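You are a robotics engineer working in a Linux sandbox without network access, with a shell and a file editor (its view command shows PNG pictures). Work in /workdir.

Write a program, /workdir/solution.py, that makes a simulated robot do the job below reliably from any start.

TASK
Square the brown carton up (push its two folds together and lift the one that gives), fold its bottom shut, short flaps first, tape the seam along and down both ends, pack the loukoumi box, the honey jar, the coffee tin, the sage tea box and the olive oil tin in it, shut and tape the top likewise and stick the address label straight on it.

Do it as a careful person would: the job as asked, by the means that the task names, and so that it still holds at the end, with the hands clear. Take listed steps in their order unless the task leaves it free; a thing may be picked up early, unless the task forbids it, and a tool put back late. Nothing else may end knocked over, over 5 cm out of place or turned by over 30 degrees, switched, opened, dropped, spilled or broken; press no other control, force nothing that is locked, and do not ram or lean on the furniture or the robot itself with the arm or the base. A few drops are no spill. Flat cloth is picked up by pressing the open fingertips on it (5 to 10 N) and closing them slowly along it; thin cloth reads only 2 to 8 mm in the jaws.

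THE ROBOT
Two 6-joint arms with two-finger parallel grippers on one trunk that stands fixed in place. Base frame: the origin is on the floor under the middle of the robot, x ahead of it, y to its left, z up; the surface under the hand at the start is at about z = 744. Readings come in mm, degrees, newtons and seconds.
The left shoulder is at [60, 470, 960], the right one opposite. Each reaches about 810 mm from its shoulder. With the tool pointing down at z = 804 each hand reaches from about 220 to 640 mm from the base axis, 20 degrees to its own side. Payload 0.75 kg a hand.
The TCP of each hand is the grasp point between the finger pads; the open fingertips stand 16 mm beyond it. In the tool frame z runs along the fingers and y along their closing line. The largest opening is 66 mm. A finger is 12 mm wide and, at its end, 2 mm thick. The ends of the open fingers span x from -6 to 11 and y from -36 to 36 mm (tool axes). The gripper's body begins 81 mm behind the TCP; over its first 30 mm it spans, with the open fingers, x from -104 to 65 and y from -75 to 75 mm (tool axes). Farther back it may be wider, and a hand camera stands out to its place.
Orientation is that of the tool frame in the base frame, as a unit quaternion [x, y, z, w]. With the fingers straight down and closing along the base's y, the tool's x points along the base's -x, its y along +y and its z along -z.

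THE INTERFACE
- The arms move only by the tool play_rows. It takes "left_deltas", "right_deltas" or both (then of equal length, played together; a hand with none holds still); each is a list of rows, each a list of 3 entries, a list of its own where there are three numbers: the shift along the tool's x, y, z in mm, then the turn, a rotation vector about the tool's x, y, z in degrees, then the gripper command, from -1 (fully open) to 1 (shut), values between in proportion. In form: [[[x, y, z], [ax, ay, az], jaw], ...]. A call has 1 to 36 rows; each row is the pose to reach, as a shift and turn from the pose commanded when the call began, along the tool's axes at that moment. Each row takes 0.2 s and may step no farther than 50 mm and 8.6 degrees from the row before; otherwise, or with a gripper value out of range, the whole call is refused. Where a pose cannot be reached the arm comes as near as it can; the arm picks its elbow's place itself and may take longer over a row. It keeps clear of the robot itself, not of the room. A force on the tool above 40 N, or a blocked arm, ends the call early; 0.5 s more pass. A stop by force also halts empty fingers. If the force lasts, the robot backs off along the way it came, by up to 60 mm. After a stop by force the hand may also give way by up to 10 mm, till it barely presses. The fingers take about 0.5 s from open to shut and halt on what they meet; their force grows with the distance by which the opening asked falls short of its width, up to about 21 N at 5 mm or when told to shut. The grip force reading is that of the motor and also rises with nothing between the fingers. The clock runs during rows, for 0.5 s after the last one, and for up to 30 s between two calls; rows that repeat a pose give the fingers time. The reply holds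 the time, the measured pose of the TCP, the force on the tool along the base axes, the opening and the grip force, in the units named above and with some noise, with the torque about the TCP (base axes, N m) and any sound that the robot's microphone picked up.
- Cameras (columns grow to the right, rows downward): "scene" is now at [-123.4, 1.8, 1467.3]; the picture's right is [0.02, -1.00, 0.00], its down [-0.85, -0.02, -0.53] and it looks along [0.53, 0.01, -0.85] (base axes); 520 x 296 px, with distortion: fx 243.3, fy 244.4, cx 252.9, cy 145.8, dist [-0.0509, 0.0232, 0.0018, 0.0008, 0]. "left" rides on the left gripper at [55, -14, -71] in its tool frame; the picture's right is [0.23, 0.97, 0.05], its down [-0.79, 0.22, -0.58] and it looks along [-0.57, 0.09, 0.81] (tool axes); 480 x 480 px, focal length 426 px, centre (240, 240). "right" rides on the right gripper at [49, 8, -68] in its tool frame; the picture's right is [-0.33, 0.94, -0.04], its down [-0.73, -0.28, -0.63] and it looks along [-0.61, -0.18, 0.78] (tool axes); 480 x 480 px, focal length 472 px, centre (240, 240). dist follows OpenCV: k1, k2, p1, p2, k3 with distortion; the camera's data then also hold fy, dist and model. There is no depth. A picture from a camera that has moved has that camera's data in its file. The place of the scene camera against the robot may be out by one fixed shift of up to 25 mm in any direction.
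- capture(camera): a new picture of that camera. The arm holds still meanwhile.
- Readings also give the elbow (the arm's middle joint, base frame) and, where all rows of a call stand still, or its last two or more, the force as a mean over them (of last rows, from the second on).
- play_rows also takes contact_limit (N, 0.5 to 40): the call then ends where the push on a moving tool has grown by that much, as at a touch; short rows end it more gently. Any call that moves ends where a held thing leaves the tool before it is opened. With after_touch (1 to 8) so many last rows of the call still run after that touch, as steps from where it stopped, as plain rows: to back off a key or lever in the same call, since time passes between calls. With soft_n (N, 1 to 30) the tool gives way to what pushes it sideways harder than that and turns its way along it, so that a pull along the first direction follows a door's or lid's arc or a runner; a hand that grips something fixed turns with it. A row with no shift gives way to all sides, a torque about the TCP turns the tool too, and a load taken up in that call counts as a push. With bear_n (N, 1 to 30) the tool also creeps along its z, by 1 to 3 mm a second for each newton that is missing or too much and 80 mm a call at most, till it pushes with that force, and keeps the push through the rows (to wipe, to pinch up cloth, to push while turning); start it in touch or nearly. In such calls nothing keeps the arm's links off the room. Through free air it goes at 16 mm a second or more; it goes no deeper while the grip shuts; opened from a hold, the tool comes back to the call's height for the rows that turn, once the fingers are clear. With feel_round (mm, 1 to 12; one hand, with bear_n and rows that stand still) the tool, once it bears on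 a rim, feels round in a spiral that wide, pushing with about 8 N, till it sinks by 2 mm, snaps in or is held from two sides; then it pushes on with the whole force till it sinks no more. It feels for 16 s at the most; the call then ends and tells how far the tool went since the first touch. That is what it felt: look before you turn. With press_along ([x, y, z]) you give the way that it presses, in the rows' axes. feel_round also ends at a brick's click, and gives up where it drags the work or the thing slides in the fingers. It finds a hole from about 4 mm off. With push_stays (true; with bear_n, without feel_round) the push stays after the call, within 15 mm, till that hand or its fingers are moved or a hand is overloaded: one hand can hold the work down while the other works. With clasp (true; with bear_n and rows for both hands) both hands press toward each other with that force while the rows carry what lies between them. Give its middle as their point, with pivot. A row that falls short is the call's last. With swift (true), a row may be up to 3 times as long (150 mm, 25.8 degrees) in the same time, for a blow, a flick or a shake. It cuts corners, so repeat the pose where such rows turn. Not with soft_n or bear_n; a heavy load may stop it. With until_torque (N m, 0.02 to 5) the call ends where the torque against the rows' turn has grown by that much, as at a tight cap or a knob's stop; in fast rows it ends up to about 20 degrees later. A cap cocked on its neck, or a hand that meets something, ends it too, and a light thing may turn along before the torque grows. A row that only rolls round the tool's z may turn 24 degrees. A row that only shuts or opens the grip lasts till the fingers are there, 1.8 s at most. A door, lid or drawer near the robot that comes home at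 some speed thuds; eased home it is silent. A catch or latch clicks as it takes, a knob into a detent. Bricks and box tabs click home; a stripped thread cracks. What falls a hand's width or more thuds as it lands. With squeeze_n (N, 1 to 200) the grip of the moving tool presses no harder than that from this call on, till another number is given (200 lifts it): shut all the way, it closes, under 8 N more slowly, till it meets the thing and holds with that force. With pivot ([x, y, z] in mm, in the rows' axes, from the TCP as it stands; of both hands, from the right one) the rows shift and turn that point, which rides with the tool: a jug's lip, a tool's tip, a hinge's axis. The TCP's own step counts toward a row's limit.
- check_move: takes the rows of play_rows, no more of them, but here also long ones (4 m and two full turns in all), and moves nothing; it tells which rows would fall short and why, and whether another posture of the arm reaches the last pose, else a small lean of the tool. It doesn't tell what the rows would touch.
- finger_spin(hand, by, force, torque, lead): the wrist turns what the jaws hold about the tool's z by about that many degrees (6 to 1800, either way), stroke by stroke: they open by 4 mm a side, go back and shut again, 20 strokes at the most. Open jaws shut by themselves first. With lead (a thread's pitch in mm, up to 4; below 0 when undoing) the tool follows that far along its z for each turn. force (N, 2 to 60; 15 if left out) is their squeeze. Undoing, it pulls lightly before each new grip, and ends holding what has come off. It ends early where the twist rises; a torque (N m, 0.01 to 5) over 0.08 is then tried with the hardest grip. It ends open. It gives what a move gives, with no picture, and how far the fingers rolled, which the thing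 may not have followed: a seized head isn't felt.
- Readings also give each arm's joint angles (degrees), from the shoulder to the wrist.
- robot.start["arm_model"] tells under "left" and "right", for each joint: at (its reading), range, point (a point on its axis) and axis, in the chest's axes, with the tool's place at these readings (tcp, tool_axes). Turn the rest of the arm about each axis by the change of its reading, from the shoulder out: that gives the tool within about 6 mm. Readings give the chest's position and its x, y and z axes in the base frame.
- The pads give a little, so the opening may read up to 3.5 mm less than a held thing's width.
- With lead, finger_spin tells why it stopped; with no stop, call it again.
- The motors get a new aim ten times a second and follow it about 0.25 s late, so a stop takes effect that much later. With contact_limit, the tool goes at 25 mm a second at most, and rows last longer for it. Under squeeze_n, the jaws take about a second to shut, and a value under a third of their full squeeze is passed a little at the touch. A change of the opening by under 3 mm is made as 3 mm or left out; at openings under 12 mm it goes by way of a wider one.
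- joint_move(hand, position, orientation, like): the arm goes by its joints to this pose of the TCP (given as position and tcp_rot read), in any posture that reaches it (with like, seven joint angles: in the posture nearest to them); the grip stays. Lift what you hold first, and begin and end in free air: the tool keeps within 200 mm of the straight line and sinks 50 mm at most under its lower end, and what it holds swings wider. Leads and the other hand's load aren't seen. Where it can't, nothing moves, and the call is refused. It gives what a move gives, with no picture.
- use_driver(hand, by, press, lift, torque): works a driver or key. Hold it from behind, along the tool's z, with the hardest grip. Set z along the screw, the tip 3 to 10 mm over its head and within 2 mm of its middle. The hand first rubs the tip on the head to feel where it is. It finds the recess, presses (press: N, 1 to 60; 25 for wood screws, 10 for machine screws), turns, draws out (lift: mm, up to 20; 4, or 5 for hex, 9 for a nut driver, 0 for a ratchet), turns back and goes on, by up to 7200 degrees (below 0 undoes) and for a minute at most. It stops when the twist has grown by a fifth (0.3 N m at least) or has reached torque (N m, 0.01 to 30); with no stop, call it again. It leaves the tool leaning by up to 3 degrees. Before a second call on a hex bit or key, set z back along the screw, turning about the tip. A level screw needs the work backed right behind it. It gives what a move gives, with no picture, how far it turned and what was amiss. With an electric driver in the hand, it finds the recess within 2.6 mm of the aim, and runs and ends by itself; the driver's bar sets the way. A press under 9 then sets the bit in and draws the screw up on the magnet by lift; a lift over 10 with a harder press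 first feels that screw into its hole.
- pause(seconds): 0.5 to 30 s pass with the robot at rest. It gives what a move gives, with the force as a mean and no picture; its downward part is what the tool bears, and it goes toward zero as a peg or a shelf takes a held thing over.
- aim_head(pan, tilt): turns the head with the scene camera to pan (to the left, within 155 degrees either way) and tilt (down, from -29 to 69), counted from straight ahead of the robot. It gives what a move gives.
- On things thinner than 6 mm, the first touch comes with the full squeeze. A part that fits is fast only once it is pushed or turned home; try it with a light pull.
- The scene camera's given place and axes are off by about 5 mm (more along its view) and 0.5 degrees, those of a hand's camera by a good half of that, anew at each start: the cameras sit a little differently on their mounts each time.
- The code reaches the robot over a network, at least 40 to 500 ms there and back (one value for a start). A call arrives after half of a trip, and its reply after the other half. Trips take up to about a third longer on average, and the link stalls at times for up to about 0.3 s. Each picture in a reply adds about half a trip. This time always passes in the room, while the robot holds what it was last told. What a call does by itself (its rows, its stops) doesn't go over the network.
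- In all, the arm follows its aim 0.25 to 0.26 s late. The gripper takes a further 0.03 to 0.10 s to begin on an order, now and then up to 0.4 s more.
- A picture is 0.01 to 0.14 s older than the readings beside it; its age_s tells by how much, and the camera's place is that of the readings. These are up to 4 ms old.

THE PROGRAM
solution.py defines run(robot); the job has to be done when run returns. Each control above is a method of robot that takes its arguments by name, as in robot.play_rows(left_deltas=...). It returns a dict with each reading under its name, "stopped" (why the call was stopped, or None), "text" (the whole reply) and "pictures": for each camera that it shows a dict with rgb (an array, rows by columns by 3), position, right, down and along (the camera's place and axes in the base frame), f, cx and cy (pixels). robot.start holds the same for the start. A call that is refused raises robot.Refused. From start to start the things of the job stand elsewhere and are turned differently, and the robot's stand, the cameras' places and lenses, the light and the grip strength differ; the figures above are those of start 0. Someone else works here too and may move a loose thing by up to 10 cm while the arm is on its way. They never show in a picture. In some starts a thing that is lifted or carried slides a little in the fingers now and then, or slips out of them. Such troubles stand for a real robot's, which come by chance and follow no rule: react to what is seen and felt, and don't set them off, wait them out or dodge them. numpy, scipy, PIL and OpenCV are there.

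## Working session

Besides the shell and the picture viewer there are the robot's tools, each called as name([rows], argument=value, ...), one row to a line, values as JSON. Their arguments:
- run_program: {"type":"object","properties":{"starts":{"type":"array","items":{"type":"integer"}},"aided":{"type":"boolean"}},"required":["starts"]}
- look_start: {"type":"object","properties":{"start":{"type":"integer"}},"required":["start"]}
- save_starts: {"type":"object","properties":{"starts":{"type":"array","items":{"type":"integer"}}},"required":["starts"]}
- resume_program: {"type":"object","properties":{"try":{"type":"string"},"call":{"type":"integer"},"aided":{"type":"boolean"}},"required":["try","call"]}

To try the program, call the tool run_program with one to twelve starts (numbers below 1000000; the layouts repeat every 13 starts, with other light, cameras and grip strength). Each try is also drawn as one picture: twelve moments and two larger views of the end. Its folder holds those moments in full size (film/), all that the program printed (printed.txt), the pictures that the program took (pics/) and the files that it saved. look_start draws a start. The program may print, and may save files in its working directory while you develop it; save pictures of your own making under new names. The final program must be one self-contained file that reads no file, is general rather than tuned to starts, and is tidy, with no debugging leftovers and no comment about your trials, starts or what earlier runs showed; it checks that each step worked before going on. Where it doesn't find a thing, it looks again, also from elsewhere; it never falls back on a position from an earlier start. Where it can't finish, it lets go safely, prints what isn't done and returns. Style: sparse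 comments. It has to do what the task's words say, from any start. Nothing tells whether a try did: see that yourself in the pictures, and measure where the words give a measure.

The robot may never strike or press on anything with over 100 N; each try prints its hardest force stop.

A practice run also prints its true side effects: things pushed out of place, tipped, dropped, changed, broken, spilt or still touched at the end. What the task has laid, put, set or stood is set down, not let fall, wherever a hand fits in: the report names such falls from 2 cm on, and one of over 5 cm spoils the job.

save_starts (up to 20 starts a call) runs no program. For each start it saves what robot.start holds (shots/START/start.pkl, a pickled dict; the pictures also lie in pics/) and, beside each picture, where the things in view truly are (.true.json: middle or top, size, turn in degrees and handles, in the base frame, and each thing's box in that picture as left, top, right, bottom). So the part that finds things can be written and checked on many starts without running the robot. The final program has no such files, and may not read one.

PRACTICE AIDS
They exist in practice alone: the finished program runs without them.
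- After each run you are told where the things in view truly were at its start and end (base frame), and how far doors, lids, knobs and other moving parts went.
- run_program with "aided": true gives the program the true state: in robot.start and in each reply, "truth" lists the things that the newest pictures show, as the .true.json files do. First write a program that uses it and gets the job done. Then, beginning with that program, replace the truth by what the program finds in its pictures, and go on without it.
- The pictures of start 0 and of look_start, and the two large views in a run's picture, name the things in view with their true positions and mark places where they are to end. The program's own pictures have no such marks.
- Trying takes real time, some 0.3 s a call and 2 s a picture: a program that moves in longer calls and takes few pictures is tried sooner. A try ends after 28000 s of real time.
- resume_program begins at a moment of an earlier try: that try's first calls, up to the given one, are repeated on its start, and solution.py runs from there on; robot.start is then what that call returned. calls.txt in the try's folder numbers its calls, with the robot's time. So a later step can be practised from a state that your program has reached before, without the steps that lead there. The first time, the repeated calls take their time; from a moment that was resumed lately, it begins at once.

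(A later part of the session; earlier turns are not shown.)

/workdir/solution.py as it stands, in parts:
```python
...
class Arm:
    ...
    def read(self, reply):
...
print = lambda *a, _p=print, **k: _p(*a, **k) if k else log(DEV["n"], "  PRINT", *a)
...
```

View /workdir/runs/115_start192/film.png

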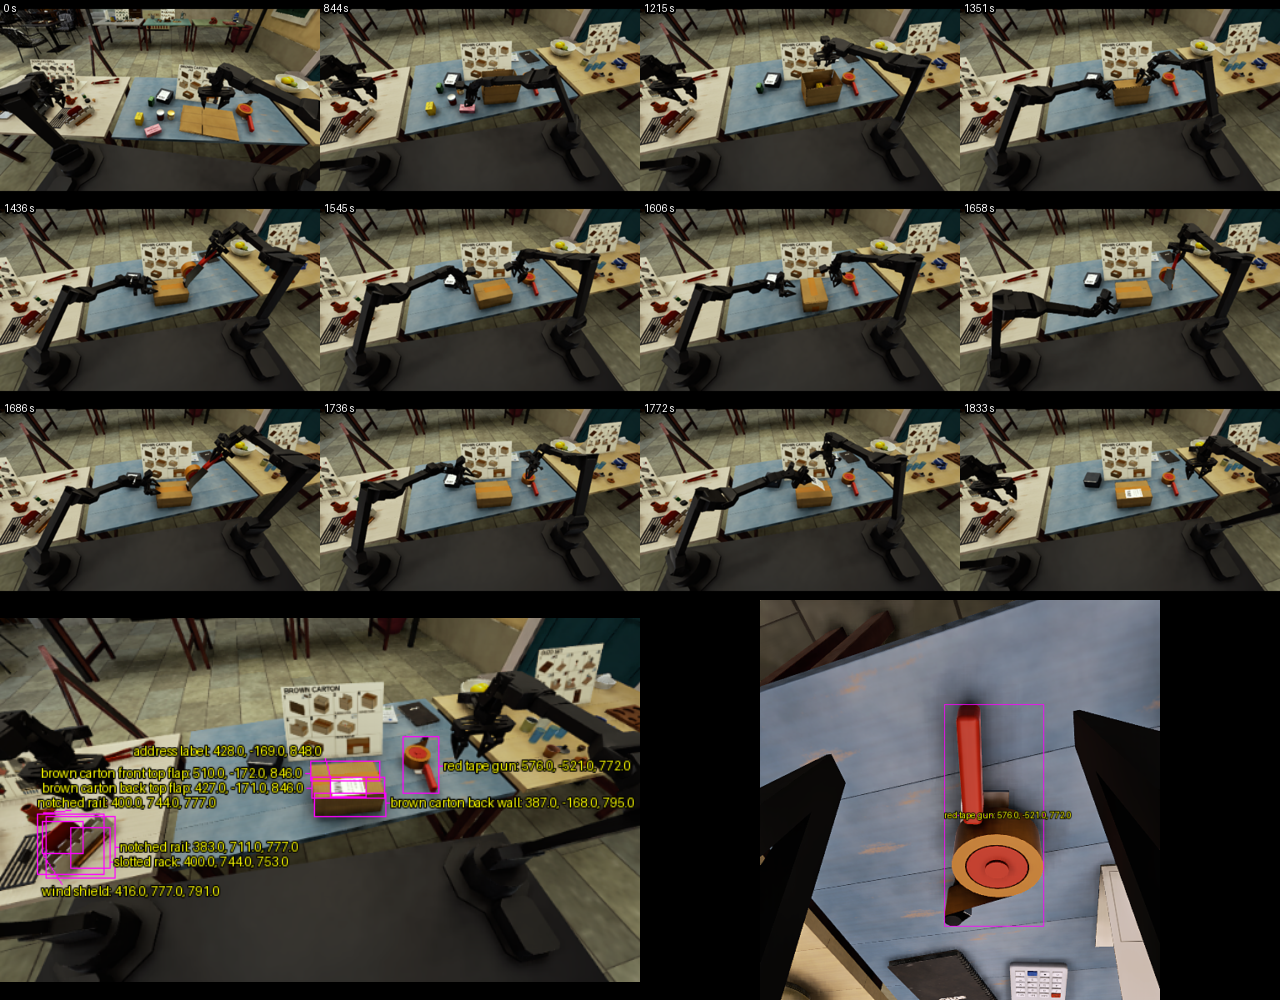

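```bash
cd /workdir && ./mkf && awk 'length>120 {print NR": "$0}' solution.py; python3 - <<'E'
import ast,re,collections
s=open('/workdir/solution.py').read();t=ast.parse(s)
w=collections.Counter(re.findall(r'\w+',s))
for n in ast.walk(t):
    if isinstance(n,(ast.FunctionDef,ast.ClassDef)) and w[n.name]<2: print('unused',n.name)
    if isinstance(n,ast.Name) and isinstance(n.ctx,ast.Store) and w[n.id]<2: print('unused name',n.id)
    if isinstance(n,ast.FunctionDef):
        loads={k.id for k in ast.walk(n) if isinstance(k,ast.Name) and isinstance(k.ctx,ast.Load)}
        st={k.id for k in ast.walk(n) if isinstance(k,ast.Name) and isinstance(k.ctx,ast.Store)}|{a.arg for a in n.args.args}
        u=st-loads-{'_','self'}
        if u: print(n.name,u)
E
cat src/calib.py
```

```text
2520 solution.py
111:     return np.array([np.stack([-s * az, lift - CRANK, bend + CRANK, wrap(-s * (a + k)), sign * b, wrap(-s * (c + k))], -1)
373:         miss = np.clip(joint_step(self.name, self.q, np.r_[self.aim.p - self.p, logm(self.aim.R @ self.R.T)]), -1.2, 1.2)
668:                 aim = ends[0] + (goal - ends[0]) * np.clip(self.random.random() + 0.25 * self.random.normal(size=6), 0, 1)
669:                 aim += min(0.4 + n / 30, 1.6) * (self.random.normal(size=6) * vec(15, 15, 18, 25, 30, 25) + vec(-6, -18, 0, 0, 0, 0))
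688:             n = max(20 * np.linalg.norm(np.diff(p, axis=0), axis=1).max() / 35, 20 * turn / 5.8, np.abs(b - a).max() / 9)
826:             boards[wall] = Box(p + BOARD / 2 * out, np.column_stack([along, self.R[:, 1], out]), (length, height, BOARD))
962:     ok = (pick(mask, at + 2 * normal) < 0.2) & (pick(view.free, at) > 0.99) & (pick(mask, at - 2 * normal) >= 0.8 * covered)
1014:                 w = (0.5 if v.hand else 2) / (1 + (r / (0.5 + 0.25 * reach * zoom)) ** 2) / (1 if cameras else 1 + zoom ** 3)
1033:                            for p in parts for k in ((0.7,) if np.ptp(p, axis=0).max() < 350 else (0.3, 0.6, 0.8, 0.93))])
1103:          "coffee tin": ((55, 55, 72), "red", "maroon", "steel", "white", "glare"), "sage tea box": ((62, 42, 70), "yellow"),
1116:     return [corners(p + R @ vec(35, 8.5, 29), R, (108, 108, 48), 24), corners(p + R @ vec(-90, -16.5, 29), R, (125, 20, 27))]
1207:     redder = sum(pick(v.free, v.project(ends)).min() * pick(v.tones[..., 0], v.project(ends)) @ np.repeat([1, -1], 3) for v in views)
1254:         self.tints = {hand: table_tint([v for v in views if v.hand == hand], middle) for hand in ("left", "right", None)}
1285:             return find(model(size), views, range(230, 780, 16), range(-780, -330, 16), range(-84, 109, 12), range(-60, 61, 20))
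1340:         flaps = [0.1 if c.flaps[w, HEAD] > 89.5 or c.opening < 10 else 0.6 + abs(c.flaps[w, HEAD]) / 12 for w in range(4)]
1364:         at, boxes = vec(*self.carton.middle[:2], self.table + 60), [Box((450, -170, self.table), np.eye(3), (440, 500, 540))]
1399:             if unit(v.p - c.middle - c.R @ patch[0]) @ normal > 0.25 and all(len(s) > 0.4 * len(u) for s, u in zip(seen, pixels)):
1405:         if name in self.things.keys() - self.moved and self.in_place(name, without([self.look()], carton_parts(self.carton))):
1490:         steps = [(0, 100, 0, 0), (0, 10, 0, 0), (0, 0, 7, 0), (0, 0, 7, 5), (1, 0, 7, 5), (1, 0, 7, 0), (1, 10, 0, 0), (1, 100, 0, 0)]
1544:                 right = self.choose(self.right, options, boxes + boxes[-1:], 14, np.abs(rams - [35, 0, 0]) @ [0.3, 0, 0.1],
1580:                             [back(ways[7], by, up, jaw_for(40)) for by, up in ((0, 8), (25, 8), (30, 70))] for arm, ways in paths.items()}, step=6)
1586:         self.move(self.left, *[Way(left.p - out * a + up * Z, left.R) for out, up in ((10, 0), (32, 2), (45, 70))], step=6)
1601:         boxes = [c.but({(LEFT, HEAD): max(angle, 38 * (k > 4))}).boxes(LEFT, (LEFT, HEAD), depth=65) for k, (angle, _) in enumerate(steps)]
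1678:         steps = [(0, 35, 65, 0), (0, 25, 0, 0), (0, 0, 0, 0), *[(t, 0, 0, self.clasp) for t in (0, *np.linspace(0, 1, 5), 1)],
1718:         if norm(now.middle - c.middle - shift) + 2 * abs(wrap(now.yaw - c.yaw - turn)) > 6 + 0.5 * (norm(shift) + 2 * abs(turn)):
1733: # Where each thing goes in the carton (along, across), and the heading, tilt and sideways lean with which the hand fits in.
1739:     """The way down to a grip near the thing's top; with a lean, it comes down beside its place and is turned in on one edge."""
1744:     return [Way(way.p + flat @ vec(-0.7 * lean, lean, up), turn_z(-1.1 * lean) @ way.R) for up in (75, 35 - 1.6 * lean)] + [way]
1764:     return [way(*step) for step in ((0, 90), (0, 58), (0, 0), *product(np.linspace(0, 1, 7), [105]), (1, 75), (1, 35), (1, 1))]
1798:         kinds = [(thing.at(floor + c.R @ vec(s, 0, n + a), 0), tilt + d, c.yaw + toward + b, lean) for a, b, d in changes]
1838:             way, off = grip(thing, tilt, thing.yaw + turn)[2], box.R @ vec(end * box.half[0], aside * (33 - box.half[1]), 0)
1841:         ways, q = self.choose(arm, options, boxes, 66, np.abs(kinds) @ [0.02, 0, 3, 0.2, 3], room=8, least=-1.5, mate=False)
1872:                     paths = [carrying(thing, there, tilt, start, wrap(end - start), self.table + 100) for there, end, _ in ends]
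1892:                 plans.append((self.rating[0] - flip * (thing.name in CYLINDERS), arm, plan, ends[paths.index(plan[0])][0]))
1924:     """One finger lies on a short flap, inset from a long wall; as the hand rolls, the other draws that wall's flap in."""
1937:     return Way(at - R @ vec(2 - 6 * flip, -outer * (gape / 2 + 2), TIP), R, jaw_for(gape), 3 * yields * inward - push * Z)
1957:         options = [[on(angle, *lean) for angle in FOLDING] for lean in product((38, 45, 52), (-20, -10, 0, 10, 20), (90, -90))]
1958:         boxes = [c.boxes()] + [square.but({(LEFT, HEAD): angle}).boxes(LEFT, (LEFT, HEAD), depth=45) for angle in FOLDING[1:]]
1996:         options = [[tip_at(p + away * out + up * Z, leaning(tilt, heading(-out), roll)) for away, up in ((40, 80), (30, 10), (9, 10))]
2026:         fold = [(98, *s) for s in ((50, 66, 14), (85, 66, 14), (88, 48, 14), (88, 32, last), (88, 32, last), (70, 32, 7, 58, 4),
2060:         """From the gun's place up till it hangs from the jaws, and down; it turns in them while its nose rests on the table."""
2064:         steps = ((85, 0, 0, first, 0), (40, 0, 0, first, 0), (0, 0, 0, first, 0), (80, 0, 0, (first + 45) / 2, swing / 2),
2067:         return [Way(nose - (186 + first / 3 + draw) * turn_z(home.yaw + turn)[:, 0] + (up + 8 - first / 11) * Z + share * near,
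2075:         self.gun_ways, q = self.choose(arm, options, self.carton.boxes(), 66, np.abs(kinds - [0, 30, 0]) @ [0.02, 0.07, 0.15])
2104:         vias = [goal + np.r_[c.R @ vec(s, 10, n), -less, 0] for s, n, less in product((170, 230), (0, -50, -100), (10, 25))]
2105:         options = [[self.gun_way(g[:3], *g[3:]) for g in (*np.linspace(now, via, 6)[1:], *np.linspace(via, goal, 6)[1:])]
2123:         options = [[tip_at(c.middle + (55 + up) * Z - (90 - 33 * sind(skew)) * c.R[:, 0], leaning(tilt, c.yaw + skew, roll),
2124:                            push=-push * Z) for up, push in ((80, 0), (40, 0), (0, 4), (0, 12))] for tilt, skew, roll in kinds]
2172:         warmth = [self.contrast(grid(s, z, n), grid(s, z, (-62, -54, -46, 46, 54, 62)), [1, -0.5, 0]) for s, z, n in patches]
2206:         options = [[pinch(self.label_place(side) + (57 - 96 * cosd(slope)) * a + (96 * sind(slope) + up) * Z, a, dip, *hold)
2223:                     ((-50, 50 * sind(dip), 0), (-25, 25 * sind(dip), 0), (0, 0, 0), (4, 25, 8), (25, 65, 15), (45, 130, 15))]
2283:             self.move(left, *[back(left.aim, 0, 7, jaw_for(16))] * 4, back(left.aim, 60, 0), back(left.aim, 90, 70), step=7)
2347:         rim = np.vstack([b.p + (grid((-1, -.5, 0, .5, 1), (-1, 0, 1), [0]) * b.half) @ b.R.T for b in c.boxes()]) - c.middle
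2358:             if stretch < 740 and all(self.table_at(k.p + k.R @ vec(s, -55, 0)) > 8 for s in (-130, 80, 290)) and self.free_slide(k):
2400:         expect(all(self.carton.flaps[wall, HEAD] > (30, 60)[wall % 2] for wall in range(4)), "the flaps are not all folded in")
2468:         self.play({arm: [(Way(p + arm.trim[6:9], R, arm.aim.jaw if jaw is None else jaw), goal, arm.trail, (p, R))]}, {})
unused on_level
travel {'pace', 'boxes'}
play {'options'}
grasp {'name'}
stop {'lift'}


# ---------------------------------------------------------------- calibration

# Joint zeros, shoulder shift, bending of three joints, camera shift and camera turn.
SPREAD = vec(1, .5, .6, 2.5, 1.5, 3, 2.5, 2.5, 2, .15, .25, .25, 2, 2, 3, .25, .25, .25)


def joint_error(trim, weight):
    return trim[:6] + np.r_[0, 0, trim[9:12], 0] * weight


class View:
    """A picture and the pose of its camera."""

    def __init__(self, picture, arm=None):
        self.rgb = np.ascontiguousarray(picture["rgb"], np.uint8)
        self.focal = vec(picture["f"], picture.get("fy", picture["f"]))
        self.centre = vec(picture["cx"], picture["cy"]) - 0.5
        self.dist = picture.get("dist")
        self.p = vec(*picture["position"])
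        self.R = Rotation.from_matrix(np.column_stack([picture[k] for k in ("right", "down", "along")])).as_matrix()
        self.free = np.ones(self.rgb.shape[:2], bool)
        self.hand, self.told = arm and arm.name, (self.p, self.R)
        self.tones, self.maps = None, {}
        if arm:
            self.q, self.weight = arm.q.copy(), own_weight(arm.name, arm.q)
            _, _, p, R = chain(arm.name, arm.q)
            self.mount = arm.mount
            gap = np.r_[self.p - self.R @ self.mount[1].T @ self.mount[0] - p, logm(self.R @ self.mount[1].T @ R.T)]
            self.q += joint_step(arm.name, arm.q, gap)
            self.place(arm.trim)

    def place(self, trim):
        if not self.hand:
            self.p, self.R = self.told[0] + trim[:3], expm(trim[3:]) @ self.told[1]
            return self
        _, _, p, R = chain(self.hand, self.q + joint_error(trim, self.weight))
        self.p = p + trim[6:9] + R @ (self.mount[0] + trim[12:15])
        self.R = R @ expm(trim[15:18]) @ self.mount[1]
        return self

    def project(self, points):
        q = (np.atleast_2d(points) - self.p) @ self.R
        u = q[:, :2] / np.maximum(q[:, 2:], 1.0)
        if self.dist is not None:
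            k1, k2, p1, p2 = self.dist[:4]
            a, b = np.clip(u, -2, 2).T
            r = a * a + b * b
            k = 1 + k1 * r + k2 * r * r
            u = np.column_stack([a * k + 2 * p1 * a * b + p2 * (r + 2 * a * a),
                                 b * k + 2 * p2 * a * b + p1 * (r + 2 * b * b)])
        return u * self.focal + self.centre

    def rays(self, pixels):
        u = (np.atleast_2d(pixels) - self.centre) / self.focal
        if self.dist is not None:
            u = cv2.undistortPoints(u[:, None], np.eye(3), np.asarray(self.dist, float))[:, 0]
        return np.column_stack([u, np.ones(len(u))]) @ self.R.T

    def on_level(self, pixels, z):
        d = self.rays(pixels)
        return self.p + d * ((z - self.p[2]) / np.minimum(d[:, 2:], -1e-3))


def joint_step(hand, q, gap):
    scale = vec(1, 1, 1, 2, 2, 2)
    J = jacobian(hand, q) * scale[:, None]
    return np.linalg.solve(J.T @ J + 0.3 * np.eye(6), J.T @ (gap * scale))


def feature_tracks(views):
    sift = cv2.SIFT_create(1200, contrastThreshold=0.015)
    spots, codes = [], []
    for v in views:
        keys, d = sift.detectAndCompute(cv2.cvtColor(v.rgb, cv2.COLOR_RGB2GRAY), v.free.astype(np.uint8))
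        d = np.zeros((0, 128), np.float32) if d is None else d
        spots.append(np.array([k.pt for k in keys]).reshape(-1, 2) - 0.25)
        codes.append(np.sqrt(d / (d.sum(1, keepdims=True) + 1e-6)))
    parent = {}

    def root(x):
        while parent.setdefault(x, x) != x:
            x = parent[x]
        return x

    for i, a in enumerate(views):
        for j, b in enumerate(views[:i]):
            if min(len(codes[i]), len(codes[j])) < 15:
                continue
            alike = codes[i] @ codes[j].T
            rows = np.arange(len(alike))
            best = np.argpartition(-alike, 1, axis=1)[:, :2]
            d = np.sqrt(np.maximum(2 - 2 * alike[rows[:, None], best], 0))
            ok = (d[:, 0] < 0.78 * d[:, 1]) & (alike.argmax(0)[best[:, 0]] == rows)
            if ok.sum() < 15:
                continue
            ia, ib = rows[ok], best[ok, 0]
            _, good = cv2.findEssentialMat((spots[i][ia] - a.centre) / a.focal, (spots[j][ib] - b.centre) / b.focal,
                                           np.eye(3), cv2.RANSAC, 0.999, 0.003)
            if good is not None and good.sum() >= 13:
                for x, y in zip(ia[good[:, 0] > 0], ib[good[:, 0] > 0]):
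                    parent[root((i, x))] = root((j, y))
    tracks = {}
    for x in list(parent):
        tracks.setdefault(root(x), []).append((x[0], spots[x[0]][x[1]]))
    return [t for t in tracks.values() if len({i for i, _ in t}) == len(t)]


def adjust(views, tracks):
    """Bundle adjustment of both arms' trims; also gives their covariance and the points seen."""
    points, seen = [], []
    for track in tracks:
        rays = [(views[i].p, unit(views[i].rays(u)[0])) for i, u in track]
        A = sum(np.eye(3) - np.outer(d, d) for _, d in rays) + 0.004 * np.eye(3)
        x = np.linalg.solve(A, sum(p - d * (d @ p) for p, d in rays) + 0.004 * (rays[0][0] + 700 * rays[0][1]))
        if all(unit(x - p) @ d > cosd(9) and norm(x - p) > 130 for p, d in rays):
            seen += [(i, len(points), *u) for i, u in track]
            points.append(x)
    if len(points) < 100:
        return None
    points, seen = np.array(points), np.array(seen)
    I, J = seen[:, 0].astype(int), seen[:, 1].astype(int)
    focal, centre = np.array([v.focal for v in views])[I], np.array([v.centre for v in views])[I]
    n = len(SPREAD)
    is_right = np.array([v.hand == "right" for v in views])
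    trims, prior = np.zeros((2, n)), np.tile(SPREAD ** -2, 2)

    def poses(t):
        placed = [v.place(t[int(r)]) for v, r in zip(views, is_right)]
        return np.array([v.p for v in placed])[I], np.array([v.R for v in placed])[I]

    def misses(pose, pts):
        q = np.einsum("ni,nij->nj", pts[J] - pose[0], pose[1])
        return q[:, :2] / np.maximum(q[:, 2:], 20) * focal + centre - seen[:, 2:]

    for turn in range(26):
        pose = poses(trims)
        r = misses(pose, points)
        w = (max(1.0, 30 * 0.8 ** turn) ** 2 + (r ** 2).sum(1))[:, None] ** -0.5
        A = np.stack([(misses(poses(trims + 1e-3 * e), points) - r) * w for e in np.eye(n)], 2) * 1e3
        A = np.concatenate([A * ~is_right[I, None, None], A * is_right[I, None, None]], 2)
        B = np.stack([(misses(pose, points + 1e-3 * e) - r) * w for e in np.eye(3)], 2) * 1e3
        r = r * w
        H, W, g = np.zeros((len(points), 3, 3)), np.zeros((len(points), 3, 2 * n)), np.zeros((len(points), 3))
        np.add.at(H, J, B.transpose(0, 2, 1) @ B)
        np.add.at(W, J, B.transpose(0, 2, 1) @ A)
        np.add.at(g, J, np.einsum("nij,ni->nj", B, r))
        H = np.linalg.inv(H + 1e-4 * np.trace(H, axis1=1, axis2=2)[:, None, None] * np.eye(3) + 1e-12 * np.eye(3))
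        A, HW = A.reshape(-1, 2 * n), (H @ W).reshape(-1, 2 * n)
        S = A.T @ A - W.reshape(-1, 2 * n).T @ HW + np.diag(prior)
        step = -np.linalg.solve(S, A.T @ r.ravel() + prior * trims.ravel() - HW.T @ g.ravel())
        points = points - np.einsum("nij,nj->ni", H, g + W @ step)
        trims = trims + step.reshape(2, n)
    worst = np.zeros(len(points))
    np.maximum.at(worst, J, np.linalg.norm(misses(poses(trims), points), axis=1))
    return trims, np.linalg.inv(S), points[worst < 1.5]
```

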